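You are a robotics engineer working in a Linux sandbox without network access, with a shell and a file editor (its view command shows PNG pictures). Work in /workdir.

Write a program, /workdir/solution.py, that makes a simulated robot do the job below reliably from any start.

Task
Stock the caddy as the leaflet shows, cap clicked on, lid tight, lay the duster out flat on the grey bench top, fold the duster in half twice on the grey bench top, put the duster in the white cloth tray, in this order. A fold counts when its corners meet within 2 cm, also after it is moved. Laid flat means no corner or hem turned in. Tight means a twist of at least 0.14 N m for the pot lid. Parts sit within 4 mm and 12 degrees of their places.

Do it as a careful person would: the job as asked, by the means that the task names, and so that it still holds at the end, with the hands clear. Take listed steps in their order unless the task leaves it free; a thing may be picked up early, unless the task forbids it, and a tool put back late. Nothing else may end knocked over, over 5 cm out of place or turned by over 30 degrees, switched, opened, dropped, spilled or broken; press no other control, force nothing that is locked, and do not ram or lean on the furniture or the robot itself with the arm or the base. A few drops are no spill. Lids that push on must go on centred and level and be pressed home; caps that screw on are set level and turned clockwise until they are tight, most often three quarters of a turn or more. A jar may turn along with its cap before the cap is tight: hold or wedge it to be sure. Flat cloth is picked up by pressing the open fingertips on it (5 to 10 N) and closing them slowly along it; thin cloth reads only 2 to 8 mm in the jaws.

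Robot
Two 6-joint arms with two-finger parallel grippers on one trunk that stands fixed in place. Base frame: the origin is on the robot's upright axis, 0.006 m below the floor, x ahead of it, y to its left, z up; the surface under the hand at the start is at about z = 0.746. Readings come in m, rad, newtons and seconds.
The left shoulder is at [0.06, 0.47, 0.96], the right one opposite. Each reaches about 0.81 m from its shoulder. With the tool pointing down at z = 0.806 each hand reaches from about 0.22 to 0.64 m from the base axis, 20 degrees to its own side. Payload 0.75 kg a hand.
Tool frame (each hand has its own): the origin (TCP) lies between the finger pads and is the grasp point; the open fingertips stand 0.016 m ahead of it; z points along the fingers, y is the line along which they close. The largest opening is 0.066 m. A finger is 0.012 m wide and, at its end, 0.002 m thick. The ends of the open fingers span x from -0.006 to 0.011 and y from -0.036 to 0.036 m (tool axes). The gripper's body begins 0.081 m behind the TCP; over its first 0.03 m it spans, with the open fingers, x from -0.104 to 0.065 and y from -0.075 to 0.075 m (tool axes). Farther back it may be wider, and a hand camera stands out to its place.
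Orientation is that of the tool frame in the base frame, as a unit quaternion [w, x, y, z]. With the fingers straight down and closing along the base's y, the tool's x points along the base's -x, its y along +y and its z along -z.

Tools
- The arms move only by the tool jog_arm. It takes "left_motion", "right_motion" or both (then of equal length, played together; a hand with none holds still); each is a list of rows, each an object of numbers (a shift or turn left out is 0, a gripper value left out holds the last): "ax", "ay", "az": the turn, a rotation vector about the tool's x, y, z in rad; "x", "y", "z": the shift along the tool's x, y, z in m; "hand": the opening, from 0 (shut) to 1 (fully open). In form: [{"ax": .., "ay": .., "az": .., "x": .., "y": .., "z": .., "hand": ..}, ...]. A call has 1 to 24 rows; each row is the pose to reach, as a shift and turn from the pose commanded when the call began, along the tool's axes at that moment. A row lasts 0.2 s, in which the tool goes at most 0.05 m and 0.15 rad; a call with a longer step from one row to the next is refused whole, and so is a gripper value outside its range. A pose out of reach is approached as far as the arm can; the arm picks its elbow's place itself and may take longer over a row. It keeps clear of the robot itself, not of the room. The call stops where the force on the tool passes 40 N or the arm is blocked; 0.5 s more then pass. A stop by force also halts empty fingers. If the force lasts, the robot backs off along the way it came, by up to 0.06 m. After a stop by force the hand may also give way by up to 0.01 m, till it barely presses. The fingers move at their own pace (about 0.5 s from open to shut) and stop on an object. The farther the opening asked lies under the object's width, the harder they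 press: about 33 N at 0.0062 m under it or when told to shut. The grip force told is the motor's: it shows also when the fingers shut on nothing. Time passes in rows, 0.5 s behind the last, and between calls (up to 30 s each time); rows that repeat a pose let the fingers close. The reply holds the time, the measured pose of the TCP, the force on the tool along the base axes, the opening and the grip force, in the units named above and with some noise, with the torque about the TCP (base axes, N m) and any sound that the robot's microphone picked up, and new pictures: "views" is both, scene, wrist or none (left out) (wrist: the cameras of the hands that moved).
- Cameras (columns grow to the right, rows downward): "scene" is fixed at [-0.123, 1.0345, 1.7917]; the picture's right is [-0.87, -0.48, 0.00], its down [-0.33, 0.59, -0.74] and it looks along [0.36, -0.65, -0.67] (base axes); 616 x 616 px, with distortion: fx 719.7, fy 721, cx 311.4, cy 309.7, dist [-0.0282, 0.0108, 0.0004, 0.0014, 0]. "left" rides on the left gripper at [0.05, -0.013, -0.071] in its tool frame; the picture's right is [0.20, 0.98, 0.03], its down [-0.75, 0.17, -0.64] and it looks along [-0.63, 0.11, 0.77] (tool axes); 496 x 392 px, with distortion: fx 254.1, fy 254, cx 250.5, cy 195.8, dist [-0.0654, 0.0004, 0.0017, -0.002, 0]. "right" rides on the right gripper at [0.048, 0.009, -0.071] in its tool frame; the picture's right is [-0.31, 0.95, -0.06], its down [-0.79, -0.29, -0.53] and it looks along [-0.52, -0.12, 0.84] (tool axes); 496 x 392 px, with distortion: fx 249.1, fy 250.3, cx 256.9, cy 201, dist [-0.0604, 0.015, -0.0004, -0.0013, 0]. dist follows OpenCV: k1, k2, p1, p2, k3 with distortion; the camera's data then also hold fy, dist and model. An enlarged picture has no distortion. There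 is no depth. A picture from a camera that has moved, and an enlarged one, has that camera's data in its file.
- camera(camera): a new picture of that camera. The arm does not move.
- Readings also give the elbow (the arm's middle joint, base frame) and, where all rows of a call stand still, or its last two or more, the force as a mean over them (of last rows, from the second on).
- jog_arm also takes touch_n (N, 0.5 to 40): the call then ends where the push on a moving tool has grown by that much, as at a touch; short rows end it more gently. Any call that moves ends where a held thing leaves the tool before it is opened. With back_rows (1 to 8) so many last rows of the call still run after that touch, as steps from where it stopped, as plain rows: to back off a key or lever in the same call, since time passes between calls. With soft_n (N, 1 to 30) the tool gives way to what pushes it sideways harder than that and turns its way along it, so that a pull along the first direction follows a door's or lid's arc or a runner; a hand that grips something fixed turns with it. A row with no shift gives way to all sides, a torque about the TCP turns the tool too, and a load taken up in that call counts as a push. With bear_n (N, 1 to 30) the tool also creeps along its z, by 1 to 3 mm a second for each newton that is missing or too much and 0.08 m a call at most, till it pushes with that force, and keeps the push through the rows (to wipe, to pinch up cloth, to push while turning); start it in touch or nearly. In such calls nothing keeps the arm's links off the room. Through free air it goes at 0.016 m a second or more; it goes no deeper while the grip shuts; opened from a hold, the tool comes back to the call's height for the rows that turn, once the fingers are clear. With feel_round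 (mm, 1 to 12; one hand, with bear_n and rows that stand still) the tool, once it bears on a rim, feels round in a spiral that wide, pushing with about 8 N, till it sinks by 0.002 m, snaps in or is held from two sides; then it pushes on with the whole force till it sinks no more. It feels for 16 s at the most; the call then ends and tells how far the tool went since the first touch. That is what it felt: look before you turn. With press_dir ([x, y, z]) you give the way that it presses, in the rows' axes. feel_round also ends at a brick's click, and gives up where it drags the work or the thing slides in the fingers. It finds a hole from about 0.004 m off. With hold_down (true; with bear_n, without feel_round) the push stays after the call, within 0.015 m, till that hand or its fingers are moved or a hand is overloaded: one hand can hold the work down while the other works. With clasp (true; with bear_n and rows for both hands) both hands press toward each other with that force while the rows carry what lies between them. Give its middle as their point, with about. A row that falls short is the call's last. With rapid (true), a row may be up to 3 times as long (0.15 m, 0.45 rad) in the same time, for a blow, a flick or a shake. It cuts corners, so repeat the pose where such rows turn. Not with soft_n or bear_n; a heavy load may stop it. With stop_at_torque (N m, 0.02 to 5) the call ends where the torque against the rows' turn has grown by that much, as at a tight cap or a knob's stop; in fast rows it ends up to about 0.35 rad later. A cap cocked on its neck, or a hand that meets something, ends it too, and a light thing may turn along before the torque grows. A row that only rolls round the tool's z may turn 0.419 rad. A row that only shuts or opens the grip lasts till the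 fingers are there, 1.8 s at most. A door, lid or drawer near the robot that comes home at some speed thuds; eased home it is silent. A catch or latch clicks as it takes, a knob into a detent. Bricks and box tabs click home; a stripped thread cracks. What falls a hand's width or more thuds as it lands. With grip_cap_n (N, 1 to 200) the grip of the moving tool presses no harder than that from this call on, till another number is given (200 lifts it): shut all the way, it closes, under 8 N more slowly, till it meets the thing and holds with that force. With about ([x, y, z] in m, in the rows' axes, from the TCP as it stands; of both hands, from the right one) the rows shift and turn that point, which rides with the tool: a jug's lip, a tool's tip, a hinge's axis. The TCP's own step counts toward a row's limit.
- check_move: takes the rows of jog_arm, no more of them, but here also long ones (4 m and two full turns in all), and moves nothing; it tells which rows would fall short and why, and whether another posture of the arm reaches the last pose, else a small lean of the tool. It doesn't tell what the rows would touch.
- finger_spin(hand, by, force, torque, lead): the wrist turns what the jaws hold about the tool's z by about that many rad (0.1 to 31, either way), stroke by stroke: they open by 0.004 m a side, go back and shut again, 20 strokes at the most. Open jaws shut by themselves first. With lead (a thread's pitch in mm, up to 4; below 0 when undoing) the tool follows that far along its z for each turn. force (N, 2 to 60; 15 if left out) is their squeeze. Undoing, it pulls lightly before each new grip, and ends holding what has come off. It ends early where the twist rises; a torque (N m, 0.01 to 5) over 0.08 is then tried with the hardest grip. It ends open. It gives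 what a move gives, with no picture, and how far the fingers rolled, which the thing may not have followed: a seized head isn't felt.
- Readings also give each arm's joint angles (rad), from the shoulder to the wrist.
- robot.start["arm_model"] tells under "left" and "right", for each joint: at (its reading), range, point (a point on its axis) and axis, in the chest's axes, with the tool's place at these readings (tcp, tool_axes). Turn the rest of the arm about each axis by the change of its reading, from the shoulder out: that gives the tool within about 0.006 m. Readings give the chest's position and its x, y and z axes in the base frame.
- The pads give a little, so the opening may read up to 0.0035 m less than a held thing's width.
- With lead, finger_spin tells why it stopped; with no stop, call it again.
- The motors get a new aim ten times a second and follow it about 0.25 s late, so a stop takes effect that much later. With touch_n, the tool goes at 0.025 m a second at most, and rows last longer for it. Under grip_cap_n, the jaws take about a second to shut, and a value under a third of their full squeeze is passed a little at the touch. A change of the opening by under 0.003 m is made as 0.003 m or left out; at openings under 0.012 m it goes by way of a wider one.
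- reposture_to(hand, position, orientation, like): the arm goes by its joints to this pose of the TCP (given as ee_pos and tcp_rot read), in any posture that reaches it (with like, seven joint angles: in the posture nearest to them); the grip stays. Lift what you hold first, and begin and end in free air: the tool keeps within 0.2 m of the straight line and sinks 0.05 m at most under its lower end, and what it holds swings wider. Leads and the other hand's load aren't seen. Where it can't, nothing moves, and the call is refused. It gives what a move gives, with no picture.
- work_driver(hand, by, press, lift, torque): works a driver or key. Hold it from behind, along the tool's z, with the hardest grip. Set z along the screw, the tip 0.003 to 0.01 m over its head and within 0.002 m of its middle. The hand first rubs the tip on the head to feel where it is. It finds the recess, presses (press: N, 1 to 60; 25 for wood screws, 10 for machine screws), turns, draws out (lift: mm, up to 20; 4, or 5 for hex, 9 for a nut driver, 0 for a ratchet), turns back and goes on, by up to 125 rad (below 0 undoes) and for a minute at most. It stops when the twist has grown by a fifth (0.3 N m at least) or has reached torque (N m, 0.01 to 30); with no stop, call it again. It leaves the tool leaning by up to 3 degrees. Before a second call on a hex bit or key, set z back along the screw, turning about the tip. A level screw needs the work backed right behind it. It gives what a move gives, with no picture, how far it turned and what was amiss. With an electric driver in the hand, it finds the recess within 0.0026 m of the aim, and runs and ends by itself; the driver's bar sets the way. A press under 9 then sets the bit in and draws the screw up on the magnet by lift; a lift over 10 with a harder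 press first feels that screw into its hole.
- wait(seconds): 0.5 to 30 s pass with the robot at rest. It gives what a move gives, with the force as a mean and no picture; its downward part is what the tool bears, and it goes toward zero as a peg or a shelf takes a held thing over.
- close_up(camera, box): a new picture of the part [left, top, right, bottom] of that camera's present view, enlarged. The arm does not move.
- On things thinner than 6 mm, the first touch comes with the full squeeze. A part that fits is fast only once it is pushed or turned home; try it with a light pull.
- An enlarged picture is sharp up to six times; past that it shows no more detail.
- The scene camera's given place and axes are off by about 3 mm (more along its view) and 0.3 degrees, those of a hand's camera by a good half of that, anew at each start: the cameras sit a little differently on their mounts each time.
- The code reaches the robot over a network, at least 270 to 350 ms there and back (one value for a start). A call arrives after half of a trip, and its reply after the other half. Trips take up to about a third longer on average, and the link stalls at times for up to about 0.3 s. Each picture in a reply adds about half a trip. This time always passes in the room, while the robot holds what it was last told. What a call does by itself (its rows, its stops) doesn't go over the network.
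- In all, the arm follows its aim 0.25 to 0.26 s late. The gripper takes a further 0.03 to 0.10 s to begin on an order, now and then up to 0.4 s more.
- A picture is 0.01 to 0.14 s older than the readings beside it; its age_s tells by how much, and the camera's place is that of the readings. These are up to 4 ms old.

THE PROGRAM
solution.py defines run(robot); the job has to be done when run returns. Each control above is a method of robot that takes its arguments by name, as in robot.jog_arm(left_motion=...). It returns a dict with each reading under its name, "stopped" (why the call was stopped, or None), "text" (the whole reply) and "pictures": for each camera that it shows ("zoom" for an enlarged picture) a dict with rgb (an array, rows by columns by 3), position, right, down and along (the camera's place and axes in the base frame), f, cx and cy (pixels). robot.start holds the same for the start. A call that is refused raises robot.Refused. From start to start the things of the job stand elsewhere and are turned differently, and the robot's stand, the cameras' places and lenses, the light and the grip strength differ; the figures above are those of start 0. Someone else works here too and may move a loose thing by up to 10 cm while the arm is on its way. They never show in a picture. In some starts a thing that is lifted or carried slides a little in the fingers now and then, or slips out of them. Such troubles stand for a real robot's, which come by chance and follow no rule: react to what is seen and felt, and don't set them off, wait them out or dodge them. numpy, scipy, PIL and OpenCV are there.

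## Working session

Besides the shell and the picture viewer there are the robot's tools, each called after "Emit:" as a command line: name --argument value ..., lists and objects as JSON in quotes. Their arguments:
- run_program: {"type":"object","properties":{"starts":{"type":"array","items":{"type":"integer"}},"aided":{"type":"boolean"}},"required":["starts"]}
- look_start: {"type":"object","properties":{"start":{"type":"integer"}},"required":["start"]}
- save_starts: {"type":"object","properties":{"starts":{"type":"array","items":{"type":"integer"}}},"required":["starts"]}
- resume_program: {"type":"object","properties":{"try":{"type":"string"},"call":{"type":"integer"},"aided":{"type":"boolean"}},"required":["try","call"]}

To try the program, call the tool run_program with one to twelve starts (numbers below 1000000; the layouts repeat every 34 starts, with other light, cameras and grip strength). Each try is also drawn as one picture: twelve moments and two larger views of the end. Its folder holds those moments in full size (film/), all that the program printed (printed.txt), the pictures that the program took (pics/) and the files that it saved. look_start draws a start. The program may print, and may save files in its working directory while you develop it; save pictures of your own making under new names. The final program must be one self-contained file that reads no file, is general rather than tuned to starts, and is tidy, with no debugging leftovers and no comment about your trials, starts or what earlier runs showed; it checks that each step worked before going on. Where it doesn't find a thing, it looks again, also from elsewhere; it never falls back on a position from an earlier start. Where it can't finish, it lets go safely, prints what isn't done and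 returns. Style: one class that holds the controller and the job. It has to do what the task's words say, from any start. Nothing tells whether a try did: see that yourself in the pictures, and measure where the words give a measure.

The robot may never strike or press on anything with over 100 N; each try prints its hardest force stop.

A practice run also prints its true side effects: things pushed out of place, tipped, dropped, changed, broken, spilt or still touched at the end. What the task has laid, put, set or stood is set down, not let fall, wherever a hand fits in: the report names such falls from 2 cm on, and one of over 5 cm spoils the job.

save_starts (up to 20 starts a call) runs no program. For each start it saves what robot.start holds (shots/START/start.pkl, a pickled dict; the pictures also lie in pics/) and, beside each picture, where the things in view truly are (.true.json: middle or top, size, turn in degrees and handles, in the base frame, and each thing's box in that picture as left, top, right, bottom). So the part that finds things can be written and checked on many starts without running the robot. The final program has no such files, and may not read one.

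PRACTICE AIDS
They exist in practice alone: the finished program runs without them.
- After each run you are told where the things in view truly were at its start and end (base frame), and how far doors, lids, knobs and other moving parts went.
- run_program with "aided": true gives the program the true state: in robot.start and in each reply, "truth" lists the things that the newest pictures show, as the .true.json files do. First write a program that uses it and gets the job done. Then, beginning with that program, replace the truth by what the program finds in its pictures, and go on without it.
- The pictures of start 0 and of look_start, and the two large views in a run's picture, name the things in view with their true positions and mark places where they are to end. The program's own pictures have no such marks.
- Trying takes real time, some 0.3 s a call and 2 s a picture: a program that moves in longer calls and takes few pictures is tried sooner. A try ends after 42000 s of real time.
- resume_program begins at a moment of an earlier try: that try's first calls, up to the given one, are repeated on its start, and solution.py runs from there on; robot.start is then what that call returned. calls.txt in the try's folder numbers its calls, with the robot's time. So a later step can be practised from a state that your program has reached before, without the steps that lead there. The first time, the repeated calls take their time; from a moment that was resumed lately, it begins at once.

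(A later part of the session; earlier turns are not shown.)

```bash
cd /workdir && cat src/10_head.py; cat dev/util.py; ls runs | tail -40
```

```text
"""Stock the mould care caddy, then spread, fold and put away the duster.

All lengths are in metres and all poses are 4 x 4 matrices.  The work frame is
the base frame as the scene camera sees it; both arms are calibrated into it by
looking at the caddy, whose shape is known.
"""
import functools
import itertools

import cv2
import numpy as np
from scipy import ndimage
from scipy.optimize import least_squares

EX, EY, UP = np.eye(3)
HANDS = ("left", "right")
OTHER = {"left": "right", "right": "left"}

# The arms.  The left one counts its three rolling joints the other way round.
SENSE = {"left": -1.0, "right": 1.0}
SHOULDER = {"left": np.array([0.06, 0.47, 0.96]), "right": np.array([0.06, -0.47, 0.96])}
UPPER_ARM, FOREARM, HAND_LENGTH, ELBOW_SET = 0.30586, 0.3, 0.19975, 0.19595
JOINTS = [0, 1, 3, 4, 5, 6]
JOINT_LOW = np.array([-2.2, -1.2, 0.5, -2.85, 0.22, -2.85])
JOINT_HIGH = np.array([2.2, 1.14, 2.72, 2.85, 2.0, 2.85])
SWEEP_RANGE = np.array([[-2.2, -1.2, 0.6, -2.92, 0.15, -2.92], [2.2, 1.18, 2.79, 2.92, 2.03, 2.92]])
JOINT_SPARE = np.array([0.5, 0.075, 0.15, 0.18, 0.15, 0.18])
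FRICTION_LAG = np.array([0.0025, 0.012, 0.0075, 0.005, 0.004, 0.0035])
GRAVITY_LAG = np.array([0.0, 0.01, 0.008, 0.0, 0.003, 0.0])
STIFFNESS = np.array([150.0, 265.0, 227.0, 78.0, 37.0, 10.0])
PLATFORM_EDGE, PLATFORM_TOP = 0.172, 0.885
OPENING = 0.066
TIP = 0.016
TIPS = np.array([0.003, 0.0, TIP])
PADS = np.array([0.003, 0.0, 0.01])

# The things.  Each has its origin in the middle of its foot and z along its axis.
BENCH_HEIGHT = 0.74
BENCH_SIZE = (1.18, 0.68)
TRAY_SIZE, TRAY_FLOOR = (0.24, 0.19, 0.025), 0.004
DUSTER_SIZE = np.array([0.272, 0.354, 0.0])
HEM_INSET = 0.03
ANY_WAY = np.array([[np.cos(angle), np.sin(angle), 0.0] for angle in np.arange(6) * np.pi / 6])
SIDE_DEPTH = {"left": 0.022, "right": 0.016}
# The duster's rim with no, one and two folds: its least and most length and width, and its deepest dent.
FOLDED = [((0.343, 0.261), (0.374, 0.292), 0.013), ((0.338, 0.118), (0.37, 0.147), 0.018), ((0.16, 0.122), (0.19, 0.156), 0.018)]
REST_SIZE = (0.08, 0.13, 0.012)
REST_PLATE, REST_RAIL, RAIL_AT = (0.08, 0.13, 0.004), (0.008, 0.13, 0.012), 0.028
LEAFLET_WIDTH = 0.42
LEAFLET_RISE = np.array([0.0, 0.146, 0.267])
CADDY_SIZE = (0.19, 0.096, 0.03)
BOXES = {"caddy": CADDY_SIZE, "tray": TRAY_SIZE, "rest": REST_SIZE, "duster": (0.19, 0.19, 0.055)}
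HOLES = {"pot": (0.058, 0.018, 0.023), "oil": (-0.005, 0.018, 0.01485),
         "can": (-0.064, 0.018, 0.01835), "stone": (0.058, -0.031, 0.00935),
         "rod": (-0.005, -0.031, 0.00785), "brush": (-0.064, -0.031, 0.00835)}
RADIUS = {"can": 0.0175, "oil": 0.014, "pot": 0.022, "cap": 0.0175, "lid": 0.0235,
          "brush": 0.007, "rod": 0.006, "stone": 0.006}
HEIGHT = {"can": 0.101, "oil": 0.1, "pot": 0.052, "cap": 0.027, "lid": 0.0125,
          "brush": 0.112, "rod": 0.11, "stone": 0.1}
GRIP_AT = {"can": 0.064, "oil": 0.046, "pot": 0.037, "cap": 0.014, "lid": 0.009,
           "brush": 0.072, "rod": 0.086, "stone": 0.078}
TOW_AT = {"can": 0.054, "lid": 0.006}
LOW_GRIP_AT = {"brush": 0.038, "rod": 0.048, "stone": 0.042}
# The parts in the leaflet's order: their hole, and the heights of their foot when it
# is home, when it meets the rim and when it is clear of what it goes into or onto.
SEATS = {"can": ("can", 0.007, 0.03, 0.03), "oil": ("oil", 0.007, 0.03, 0.03),
         "pot": ("pot", 0.007, 0.03, 0.03), "cap": ("can", 0.087, 0.094, 0.108),
         "lid": ("pot", 0.0535, 0.059, 0.059), "brush": ("brush", 0.007, 0.03, 0.03),
         "rod": ("rod", 0.007, 0.03, 0.03), "stone": ("stone", 0.007, 0.03, 0.03)}
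STANDING = ("leaflet", "duster", "tray", "rest", "lid", "cap", "can", "oil", "pot")
LEANS = (0.0, 0.2, -0.2, 0.35, -0.4, 0.5, 0.65, 0.8, 0.95)
# Coloured bands: radius, from, to, colour, whether the lower and the upper face have it too.
BANDS = {"can": [(0.0176, 0.025, 0.074, "green", False, False), (0.005, 0.101, 0.101, "any", False, True)],
         "oil": [(0.014, 0.001, 0.058, "orange", True, True)],
         "pot": [(0.017, 0.052, 0.052, "yellow", False, True)],
         "cap": [(0.0175, 0.0, 0.0265, "green", True, True)],
         "lid": [(0.0235, 0.0, 0.012, "red", True, True)]}
# The bars: number of sides, length of the sided part, its colour.
BARS = {"brush": (8, 0.08, "red"), "rod": (6, 0.11, "brass"), "stone": (4, 0.1, "slate")}
NOZZLE = [(0.0078, 0.069, 0.078, "black", True, True), (0.0017, 0.088, 0.1, "black", False, True)]
POT_WALL = [(0.0216, 0.001, 0.036, "any", True, False)]
BRISTLES = [(0.0062, 0.086, 0.112, "brass", False, True)]
# Colours after white balance: hue and its tolerance in degrees, least saturation.
HUES = {"blue": (216, 26, 0.28), "green": (136, 32, 0.2), "red": (1, 22, 0.33),
        "orange": (28, 19, 0.38), "yellow": (42, 21, 0.3), "wood": (34, 24, 0.2), "brass": (42, 21, 0.56),
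        "cloth": (38, 30, 0.3)}
LOOK_ALIKES = (("can", "cap"), ("oil", "pot", "rest", "rod"), ("pot", "duster"), ("lid", "brush"))


# ---------------------------------------------------------------- geometry

def unit(v):
    v = np.asarray(v, float)
    return v / (np.linalg.norm(v, axis=-1, keepdims=True) + 1e-12)


def length(v):
    return np.linalg.norm(v, axis=-1)


def flat(v):
    return np.asarray(v) * [1.0, 1.0, 0.0]


def bearing(v):
    return np.arctan2(v[1], v[0])


def heading(angle):
    return np.stack([np.cos(angle), np.sin(angle), np.zeros_like(angle, float)], -1)


def wrap(angle):
    return (angle + np.pi) % (2 * np.pi) - np.pi


def ramp(value, start, end):
    return np.clip((value - start) / (end - start), 0.0, 1.0)


def turn(vector):
    return cv2.Rodrigues(np.array(vector, float))[0]


def turn_vector(rotation):
    axis = (rotation - rotation.T)[[2, 0, 1], [1, 2, 0]] / 2
    cosine = (np.trace(rotation) - 1) / 2
    if cosine < -0.9:
        return cv2.Rodrigues(np.array(rotation))[0].ravel()
    return unit(axis) * np.arctan2(length(axis), cosine) if length(axis) > 1e-4 else axis


def about_z(angle):
    c, s = np.cos(angle), np.sin(angle)
    return np.array([[c, -s, 0.0], [s, c, 0.0], [0.0, 0.0, 1.0]])


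def about_y(angle):
    c, s = np.cos(angle), np.sin(angle)
    return np.array([[c, 0.0, s], [0.0, 1.0, 0.0], [-s, 0.0, c]])


def swing(start, end):
    """The shortest rotation that takes one direction to another."""
    axis = np.cross(unit(start), unit(end))
    return turn(unit(axis) * np.arctan2(length(axis), unit(start) @ unit(end)))


def pose(rotation, place):
    result = np.eye(4)
    result[:3, :3], result[:3, 3] = rotation, place
    return result


def inverse(frame):
    return pose(frame[:3, :3].T, -frame[:3, 3] @ frame[:3, :3])


def carry(frame, points):
    return np.asarray(points) @ frame[:3, :3].T + frame[:3, 3]


def shifted(frame, by):
    return pose(frame[:3, :3], frame[:3, 3] + by)


def hinge(rotation, pivot):
    return pose(rotation, pivot - rotation @ pivot)


def nudge(six):
    return pose(turn(six[:3]), six[3:6])


def six_of(frame):
    return np.r_[turn_vector(frame[:3, :3]), frame[:3, 3]]


def between(start, end, part):
    return start @ nudge(part * six_of(inverse(start) @ end))


def pointing_down(yaw, lean=0.0, toward=None):
    """A tool orientation: the camera faces along yaw, the fingers lean toward a bearing."""
    side = np.cross(heading(yaw if toward is None else toward), UP)
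    return turn(lean * side) @ about_z(yaw) @ np.diag([-1.0, 1.0, -1.0])


def box_corners(size):
    """The corners of a box that stands on the origin, the upper four first, clockwise."""
    signs = [(1, 1), (1, -1), (-1, -1), (-1, 1)]
    return np.array([[x / 2, y / 2, z] for z in (1, 0) for x, y in signs]) * size


def segment_gap(points, start, end):
    along = end - start
    part = np.clip(((points - start) * along).sum(-1) / ((along ** 2).sum(-1) + 1e-12), 0, 1)
    return length(points - start - part[..., None] * along)


def arm_frames(hand, q):
    """The elbow's place and the tool's pose at these joint angles."""
    sense = SENSE[hand]
    waist = about_z(sense * q[0])
    forearm = waist @ about_y(q[1] + q[2])
    tool = forearm @ about_z(sense * q[3]) @ about_y(q[4]) @ about_z(sense * q[5])
    elbow = SHOULDER[hand] + UPPER_ARM * waist @ about_y(q[1] + ELBOW_SET)[:, 2]
    return elbow, pose(tool, elbow + FOREARM * forearm[:, 2] + HAND_LENGTH * tool[:, 2])


def forward(hand, q):
    return arm_frames(hand, q)[1]


def backward(hand, tool):
    """Joint angles for a tool pose, elbow up; out of reach the arm comes out straight."""
    sense = SENSE[hand]
    wrist = tool[:3, 3] - HAND_LENGTH * tool[:3, 2] - SHOULDER[hand]
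    cosine = (wrist @ wrist - UPPER_ARM ** 2 - FOREARM ** 2) / (2 * UPPER_ARM * FOREARM)
    bend = np.arccos(min(max(cosine, -1.0), 1.0))
    rise = (np.arctan2(np.hypot(wrist[0], wrist[1]), wrist[2])
            - np.arctan2(FOREARM * np.sin(bend), UPPER_ARM + FOREARM * np.cos(bend)))
    rest = (about_z(bearing(wrist)) @ about_y(rise + bend)).T @ tool[:3, :3]
    return np.array([sense * bearing(wrist), rise - ELBOW_SET, bend + ELBOW_SET,
                     sense * bearing(rest[:, 2]), np.arccos(min(max(rest[2, 2], -1.0), 1.0)),
                     sense * np.arctan2(rest[2, 1], -rest[2, 0])])


def joint_rates(hand, q, point=(0.0, 0.0, 0.0)):
    """How the tool turns, and a point that rides with it moves, with each joint."""
    here = forward(hand, q)
    moved = [forward(hand, q + 1e-5 * step) for step in np.eye(6)]
    return np.array([np.r_[turn_vector(tool[:3, :3] @ here[:3, :3].T), carry(tool, point) - carry(here, point)]
                     for tool in moved]).T / 1e-5


def joint_room(q):
    """How far a posture stays inside the range that the arm works well in."""
    return min((q - JOINT_LOW).min(), (JOINT_HIGH - q).min())


@functools.lru_cache(maxsize=None)
def hand_points(width):
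    """Points on the hand's surface, in tool axes, at this opening."""
    sections = np.array([(-0.06, -0.026, 0.027, 0.007, 0.028), (-0.04, -0.026, 0.027, 0.007, 0.026),
                         (-0.02, -0.017, 0.016, 0.004, 0.019), (-0.003, -0.009, 0.012, 0.0, 0.01),
                         (0.007, -0.005, 0.01, 0.0, 0.005), (TIP, 0.0, 0.007, 0.0, 0.002)])
    half = []
    for z in np.arange(TIP, -0.06, -0.0065):
        back, front, inner, outer = (np.interp(z, sections[:, 0], column) for column in sections.T[1:])
        half += [(x, width / 2 + outer, z) for x in np.linspace(back, front, int((front - back) / 0.008) + 2)]
        half += [(x, width / 2 + y, z) for x in (back, front) for y in (inner, (inner + outer) / 2)]
    half += itertools.product((-0.022, 0.0, 0.022), (0.0, 0.025, 0.05, 0.076), (-0.073, -0.098))
    half += itertools.product((0.045, 0.064), (0.0, 0.027), (-0.072, -0.09))
    half += [(x, y, z) for y in (0.0, 0.025) for x, z in
             [(-0.04, -0.086), (-0.07, -0.112), (-0.09, -0.103), (-0.106, -0.096), (-0.116, -0.118),
              (-0.075, -0.137), (-0.035, -0.17), (0.03, -0.17)]]
    return np.vstack([half, np.array(half) * [1, -1, 1]])


def grip_of(along, lean, ahead=0.0):
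    """The pose in the tool's frame of a thing that is held so far from its foot, at this lean."""
    rotation = about_y(lean) @ np.diag([-1.0, 1.0, -1.0])
    return pose(rotation, PADS + ahead * UP - along * rotation[:, 2])


def body_points(name):
    """Points on the surface of a round thing."""
    ring = RADIUS[name] * heading(np.arange(8) * np.pi / 4)
    return np.vstack([ring + part * HEIGHT[name] * UP for part in (0.0, 0.25, 0.5, 0.75, 1.0)])


def distance_to(name, frame, points):
    """How far points are from a thing; below zero inside it."""
    x, y, z = carry(inverse(frame), points).T
    if name in RADIUS:
        radius = RADIUS[name] + 0.001 * (name in BARS)
        if name == "oil":
            radius = np.interp(z, (0.06, 0.072, 0.081, 0.084), (radius, 0.009, 0.009, 0.005))
        gaps = [np.hypot(x, y) - radius, z - HEIGHT[name], -z]
    elif name == "leaflet":
        slope = unit(LEAFLET_RISE)
        gaps = [np.abs(x) - LEAFLET_WIDTH / 2, z * slope[1] - y * slope[2] - 0.005, z - LEAFLET_RISE[2]]
    else:
        size = BOXES[name]
        gaps = [np.abs(x) - size[0] / 2, np.abs(y) - size[1] / 2, z - size[2]]
        if name == "rest":
            gaps[2] = np.clip(np.abs(np.abs(x) - RAIL_AT) - REST_RAIL[0] / 2, gaps[2], z - REST_PLATE[2])
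        elif name == "tray":
            gaps[2] = np.clip(-np.maximum(*gaps[:2]) - 0.004, gaps[2], z - 0.004)
    return np.linalg.norm(np.maximum(gaps, 0), axis=0) + np.minimum(np.max(gaps, 0), 0)
import sys,glob,json,pickle;sys.path[:0]=['/workdir/dev','/workdir/tmp']
from lib import *
from mont import mont
def views(run):
    """call number -> (view loader, log entry)"""
    run=sorted(glob.glob(f'/workdir/runs/{run}*'),key=len)[0];log=pickle.load(open(run+'/log.pkl','rb'))
    fs=sorted(glob.glob(run+'/pics/*.png'),key=lambda f:int(f.split('/')[-1].split('_')[0]));ls=[l for l in log if l['control'] in('camera','close_up')]
    fs=fs[len(fs)-len(ls):]
    return {l['n']:(f,l) for f,l in zip(fs,ls)}
def load(e):
    f,l=e;p=json.load(open(f[:-3]+'json'));p['rgb']=cv2.imread(f)[...,::-1];return make_view(p,l['frame'],l['grey'])
def state(run,name=''):
    run=sorted(glob.glob(f'/workdir/runs/{run}*'),key=len)[0];f=sorted(glob.glob(f'{run}/state_*{name}.pkl'),key=lambda f:int(f.split('state_')[1].split('_')[0]))[-1]
    j=Dev.__new__(Dev);j.__dict__.update(pickle.load(open(f,'rb')));j.note=print;return j
def bgr(im): return (im*150).clip(0,255).astype(np.uint8)[...,::-1].copy()
def topdown(v,c,half=.25,cell=.001): return bgr(sample(v['image'],project(v,level_grid(np.array(c),half,cell)[::-1,::-1].transpose(1,0,2))))
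065_start17
066_start17
067_start17
068_start17
069_start17
070_start17
071_start17
072_start17
073_start17
074_start17
075_start17
076_start17
077_start17
078_start17
079_start17
080_start17
081_start17
082_start17
083_start17
084_start17
085_start1
085_start11
085_start22
085_start23
085_start24
085_start25
085_start27
085_start3
085_start4
085_start7
085_start8
085_start9
086_start4
087_start17
088_start9
089_start43
089_start9
092_start145
092_start77
092_start9
```

```bash
cd /workdir && python - <<'E'
from dev.ed import *
sub('src/70_cloth.py',"self.turned_over = over = grips[2] > 0 if span < 0.26 else over","self.turned_over = over = grips[2] > 0 if span < 0.26 else over and abs(sum(grips[1].values())[0]) > 1.0",1)
E
python build.py - && time python tmp/k3.py 085_start4
```

```text
085_start4 hem near turned0 over0 {'jump': 0.215, 'room': 0.1, 'clear': 0.016, 'low': 0.009, 'gap': 0.051} 
085_start4 hem near turned0 over1 {'jump': 0.3, 'room': 0.02, 'clear': 0.016, 'low': 0.013, 'gap': 0.051} 
085_start4 fold 0 {'jump': 0.165, 'room': 0.263, 'clear': 0.016, 'low': 0.009, 'gap': 0.051} 
085_start4 hem near turned1 over0 {'jump': 0.192, 'room': 0.1, 'clear': 0.005, 'low': 0.007, 'gap': 0.038} 
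085_start4 hem near turned1 over1 {'jump': 0.192, 'room': 0.1, 'clear': 0.005, 'low': 0.007, 'gap': 0.038} 
085_start4 hem right turned0 over0 {'jump': 0.156, 'room': 0.263, 'clear': 0.039, 'low': 0.014, 'gap': 0.113} KeyError('pull')
085_start4 hem right turned0 over1 {'jump': 0.156, 'room': 0.263, 'clear': 0.039, 'low': 0.014, 'gap': 0.113} KeyError('pull')
085_start4 hem right turned1 over0 {'jump': 0.195, 'room': 0.01, 'clear': 0.012, 'low': -0.011, 'gap': 0.045} 
085_start4 hem right turned1 over1 {'jump': 0.195, 'room': 0.01, 'clear': 0.012, 'low': -0.011, 'gap': 0.045} 
085_start4 fold 1 {'jump': 0.171, 'room': 0.01, 'clear': 0.012, 'low': -0.011, 'gap': 0.045} 
085_start4 hem far turned0 over0 {'jump': 0.3, 'room': -0.05, 'clear': 0.032, 'low': -0.003, 'gap': 0.082} 
085_start4 hem far turned0 over1 {'jump': 0.214, 'room': 0.079, 'clear': -0.003, 'low': -0.003, 'gap': 0.082} 
085_start4 fold 2 {'jump': 0.3, 'room': -0.078, 'clear': 0.028, 'low': -0.003, 'gap': 0.082} 
085_start4 hem far turned1 over0 {'jump': 0.188, 'room': 0.071, 'clear': 0.005, 'low': -0.015, 'gap': 0.091} 
085_start4 hem far turned1 over1 {'jump': 0.188, 'room': 0.071, 'clear': 0.005, 'low': -0.015, 'gap': 0.091} 
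085_start4 hem left turned0 over0 {'jump': 0.153, 'room': 0.263, 'clear': 0.033, 'low': 0.015, 'gap': 0.118} KeyError('pull')
085_start4 hem left turned0 over1 {'jump': 0.153, 'room': 0.263, 'clear': 0.033, 'low': 0.015, 'gap': 0.118} KeyError('pull')
085_start4 hem left turned1 over0 {'jump': 0.165, 'room': 0.263, 'clear': 0.011, 'low': 0.015, 'gap': 0.107} KeyError('pull')
085_start4 hem left turned1 over1 {'jump': 0.165, 'room': 0.263, 'clear': 0.011, 'low': 0.015, 'gap': 0.107} KeyError('pull')
085_start4 fold 3 {'jump': 0.165, 'room': 0.263, 'clear': 0.011, 'low': 0.015, 'gap': 0.107} KeyError('pull')
085_start4 smooth 0 {'jump': 0.127, 'room': 0.05, 'clear': 0.051, 'low': 0.006, 'gap': 0.013} 
085_start4 smooth 1 {'jump': 0.087, 'room': 0.108, 'clear': 0.045, 'low': 0.009, 'gap': 0.039} 
085_start4 smooth 2 {'jump': 0.125, 'room': 0.208, 'clear': 0.065, 'low': 0.005, 'gap': 0.037} 
085_start4 smooth 3 {'jump': 0.148, 'room': 0.165, 'clear': 0.031, 'low': 0.004, 'gap': 0.032} 
085_start4 smooth 4 {'jump': 0.116, 'room': 0.09, 'clear': 0.037, 'low': -0.005, 'gap': 0.007} 
085_start4 smooth 5 {'jump': 0.151, 'room': 0.196, 'clear': 0.036, 'low': 0.006, 'gap': 0.027} 
085_start4 smooth 6 {'jump': 0.124, 'room': 0.24, 'clear': 0.096, 'low': 0.003, 'gap': 0.037} 
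085_start4 smooth 7 {'jump': 0.124, 'room': 0.19, 'clear': 0.029, 'low': 0.007, 'gap': 0.032} 
real	0m29.405s
user	0m29.516s
sys	0m0.064s
```

```bash
cd /workdir && python - <<'E'
from dev.ed import *
F='src/70_cloth.py'
sub(F,"""            path = [self.posture(hand, stances[hand] @ pose(np.eye(3), -TIPS)) for stances in rows]
""","""            path = []
            for stances in rows:
                path.append(self.next_posture(hand, stances[hand], [self.q[hand], *path][-1]))
""",1)
sub(F,"""        self.hover_over(self.raised(stances, 0.08), 0.012)
        pin = {OTHER[hand]: stances.pop(OTHER[hand])}
        self.touch_down(pin, 0.012)
""","""        self.hover_over(self.raised(stances, 0.08), 0.012)
        self.touch_down(stances, 0.012)
        pin = {OTHER[hand]: stances.pop(OTHER[hand])}
""",1)
E
cat > tmp/y3.py <<'E'
def experiment(j):
    k=int(os.getcwd().split('start')[-1].split('/')[0]) if 'start' in os.getcwd() else 0
    V['limit']=3000; V['over']=k in (26,30,33,2,6,12)
    j.note('CWD',os.getcwd(),V)
    if not j.seated:
        j.achieve(j.prepare,tries=3);j.mark('cal')
        for n in SEATS:
            j.achieve(j.stock,n,tries=6)
            if n=='lid': j.achieve(j.tighten_lid,tries=2);j.mark('tight')
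        j.park(j.caddy_corners());j.mark('stocked')
    if j.site is None: j.achieve(j.find_tray,tries=2);j.achieve(j.clear_site,tries=2);j.mark('site')
    j.achieve(j.fold_duster,tries=8);j.mark('folded');j.achieve(j.put_away,tries=2);j.mark('end')
E
python build.py tmp/y3.py && (python tmp/k3.py 085_start7 085_start9 & python tmp/k3.py 085_start22 085_start25; wait); grep -h "fit_\|getcwd" -r dev/harness.py | head -3; ls runs/092_start9 | head
```

```text
085_start22 hem right turned0 over0 {'jump': 0.199, 'room': -0.065, 'clear': 0.006, 'low': -0.004, 'gap': 0.011} 
085_start22 hem right turned0 over1 {'jump': 0.199, 'room': -0.065, 'clear': 0.006, 'low': -0.004, 'gap': 0.011} 
085_start22 hem right turned1 over0 {'jump': 0.192, 'room': -0.043, 'clear': 0.009, 'low': -0.012, 'gap': 0.029} 
085_start22 hem right turned1 over1 {'jump': 0.192, 'room': -0.043, 'clear': 0.009, 'low': -0.012, 'gap': 0.029} 
085_start22 fold 1 {'jump': 0.163, 'room': -0.043, 'clear': 0.015, 'low': -0.012, 'gap': 0.029} 
085_start22 hem far turned0 over0 {'jump': 0.31, 'room': -0.078, 'clear': 0.014, 'low': -0.006, 'gap': 0.085} 
085_start22 hem far turned0 over1 {'jump': 0.218, 'room': 0.1, 'clear': 0.002, 'low': -0.006, 'gap': 0.085} 
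085_start22 fold 2 {'jump': 0.311, 'room': -0.078, 'clear': 0.019, 'low': -0.006, 'gap': 0.085} 
085_start22 hem far turned1 over0 {'jump': 0.176, 'room': 0.033, 'clear': 0.005, 'low': -0.015, 'gap': 0.084} 
085_start22 hem far turned1 over1 {'jump': 0.176, 'room': 0.033, 'clear': 0.005, 'low': -0.015, 'gap': 0.084} 
085_start22 hem left turned0 over0 {'jump': 0.164, 'room': 0.213, 'clear': 0.036, 'low': 0.015, 'gap': 0.107} KeyError('pull')
085_start22 hem left turned0 over1 {'jump': 0.164, 'room': 0.213, 'clear': 0.036, 'low': 0.015, 'gap': 0.107} KeyError('pull')
085_start22 hem left turned1 over0 {'jump': 0.138, 'room': 0.213, 'clear': 0.015, 'low': 0.015, 'gap': 0.097} KeyError('pull')
085_start22 hem left turned1 over1 {'jump': 0.138, 'room': 0.213, 'clear': 0.015, 'low': 0.015, 'gap': 0.097} KeyError('pull')
085_start22 fold 3 {'jump': 0.138, 'room': 0.213, 'clear': 0.015, 'low': 0.015, 'gap': 0.097} KeyError('pull')
085_start22 smooth 0 {'jump': 0.133, 'room': 0.098, 'clear': 0.043, 'low': 0.006, 'gap': 0.006} 
085_start22 smooth 1 {'jump': 0.119, 'room': 0.135, 'clear': 0.062, 'low': 0.007, 'gap': 0.01} 
085_start22 smooth 4 {'jump': 0.122, 'room': 0.091, 'clear': 0.029, 'low': -0.004, 'gap': 0.011} 
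085_start22 smooth 5 {'jump': 0.15, 'room': 0.143, 'clear': 0.03, 'low': 0.005, 'gap': 0.008} 
085_start7 hem right turned0 over0 {'jump': 0.146, 'room': 0.261, 'clear': 0.087, 'low': 0.015, 'gap': 0.167} KeyError('pull')
085_start7 hem right turned0 over1 {'jump': 0.146, 'room': 0.261, 'clear': 0.087, 'low': 0.015, 'gap': 0.167} KeyError('pull')
085_start7 hem right turned1 over0 {'jump': 0.156, 'room': 0.261, 'clear': 0.062, 'low': 0.015, 'gap': 0.156} KeyError('pull')
085_start7 hem right turned1 over1 {'jump': 0.156, 'room': 0.261, 'clear': 0.062, 'low': 0.015, 'gap': 0.156} KeyError('pull')
085_start7 fold 1 {'jump': 0.156, 'room': 0.261, 'clear': 0.062, 'low': 0.015, 'gap': 0.156} KeyError('pull')
085_start7 hem far turned1 over0 {'jump': 0.156, 'room': 0.261, 'clear': 0.066, 'low': 0.015, 'gap': 0.156} KeyError('pull')
085_start7 hem far turned1 over1 {'jump': 0.156, 'room': 0.261, 'clear': 0.066, 'low': 0.015, 'gap': 0.156} KeyError('pull')
085_start7 hem left turned0 over0 {'jump': 0.182, 'room': -0.027, 'clear': 0.017, 'low': -0.006, 'gap': 0.03} 
085_start7 hem left turned0 over1 {'jump': 0.182, 'room': -0.027, 'clear': 0.017, 'low': -0.006, 'gap': 0.03} 
085_start7 hem left turned1 over0 {'jump': 0.141, 'room': 0.159, 'clear': 0.032, 'low': 0.012, 'gap': 0.126} KeyError('pull')
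085_start7 hem left turned1 over1 {'jump': 0.141, 'room': 0.159, 'clear': 0.032, 'low': 0.012, 'gap': 0.126} KeyError('pull')
085_start7 fold 3 {'jump': 0.141, 'room': 0.159, 'clear': 0.032, 'low': 0.012, 'gap': 0.126} KeyError('pull')
085_start7 smooth 1 {'jump': 0.129, 'room': 0.137, 'clear': 0.003, 'low': -0.006, 'gap': 0.021} 
085_start7 smooth 4 {'jump': 0.121, 'room': 0.073, 'clear': 0.043, 'low': -0.004, 'gap': 0.029} 
085_start7 smooth 5 {'jump': 0.142, 'room': 0.121, 'clear': 0.082, 'low': -0.005, 'gap': 0.06} 
        cv2.imwrite(f'fit_{self.n:03d}_{len(os.listdir(".")):03d}_{tag}.jpg', im)
        cv2.putText(im, f'{os.getcwd()[-11:]} {self.n} {d and d.get("lies_open")}', (3, 14), 0, .45, (255, 255, 255))
        cv2.imwrite(f'fit_{self.n:03d}_{tag}.jpg', im)
calls.txt
film
film.png
fit_009_005_leaflet.jpg
fit_010_006_tray.jpg
fit_011_007_tray.jpg
fit_012_008_rest.jpg
fit_013_009_lid.jpg
fit_014_010_cap.jpg
fit_015_011_can.jpgTraceback (most recent call last):
  File "/workdir/tmp/k3.py", line 39, in <module>
    for over in (0,1): trial(r,f'hem {"near right far left".split()[k]} turned{turned} over{over}',lambda j:lay(j,k,turned,over))
                       ~~~~~^^^^^^^^^^^^^^^^^^^^^^^^^^^^^^^^^^^^^^^^^^^^^^^^^^^^^^^^^^^^^^^^^^^^^^^^^^^^^^^^^^^^^^^^^^^^^^^^^^^^^
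  File "/workdir/tmp/k3.py", line 25, in trial
    j=state(r,'site');del j.note;j.__class__=Dry;j.__dict__.update(hangs=1,pulls=0,smoothed=[],turned_over=False,random=np.random.default_rng(0));j.w=dict(jump=0,room=9,clear=9,low=9,gap=9)
  File "/workdir/dev/util.py", line 13, in state
    run=sorted(glob.glob(f'/workdir/runs/{run}*'),key=len)[0];f=sorted(glob.glob(f'{run}/state_*{name}.pkl'),key=lambda f:int(f.split('state_')[1].split('_')[0]))[-1]
                                                                ~~~~~~~~~~~~~~~~~~~~~~~~~~~~~~~~~~~~~~~~~~~~~~~~~~~~~~~~~~~~~~~~~~~~~~~~~~~~~~~~~~~~~~~~~~~~~~~~~~^^^^
IndexError: list index out of range
Traceback (most recent call last):
  File "/workdir/tmp/k3.py", line 39, in <module>
    for over in (0,1): trial(r,f'hem {"near right far left".split()[k]} turned{turned} over{over}',lambda j:lay(j,k,turned,over))
                       ~~~~~^^^^^^^^^^^^^^^^^^^^^^^^^^^^^^^^^^^^^^^^^^^^^^^^^^^^^^^^^^^^^^^^^^^^^^^^^^^^^^^^^^^^^^^^^^^^^^^^^^^^^
  File "/workdir/tmp/k3.py", line 25, in trial
    j=state(r,'site');del j.note;j.__class__=Dry;j.__dict__.update(hangs=1,pulls=0,smoothed=[],turned_over=False,random=np.random.default_rng(0));j.w=dict(jump=0,room=9,clear=9,low=9,gap=9)
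  File "/workdir/dev/util.py", line 13, in state
    run=sorted(glob.glob(f'/workdir/runs/{run}*'),key=len)[0];f=sorted(glob.glob(f'{run}/state_*{name}.pkl'),key=lambda f:int(f.split('state_')[1].split('_')[0]))[-1]
                                                                ~~~~~~~~~~~~~~~~~~~~~~~~~~~~~~~~~~~~~~~~~~~~~~~~~~~~~~~~~~~~~~~~~~~~~~~~~~~~~~~~~~~~~~~~~~~~~~~~~~^^^^
IndexError: list index out of range
```

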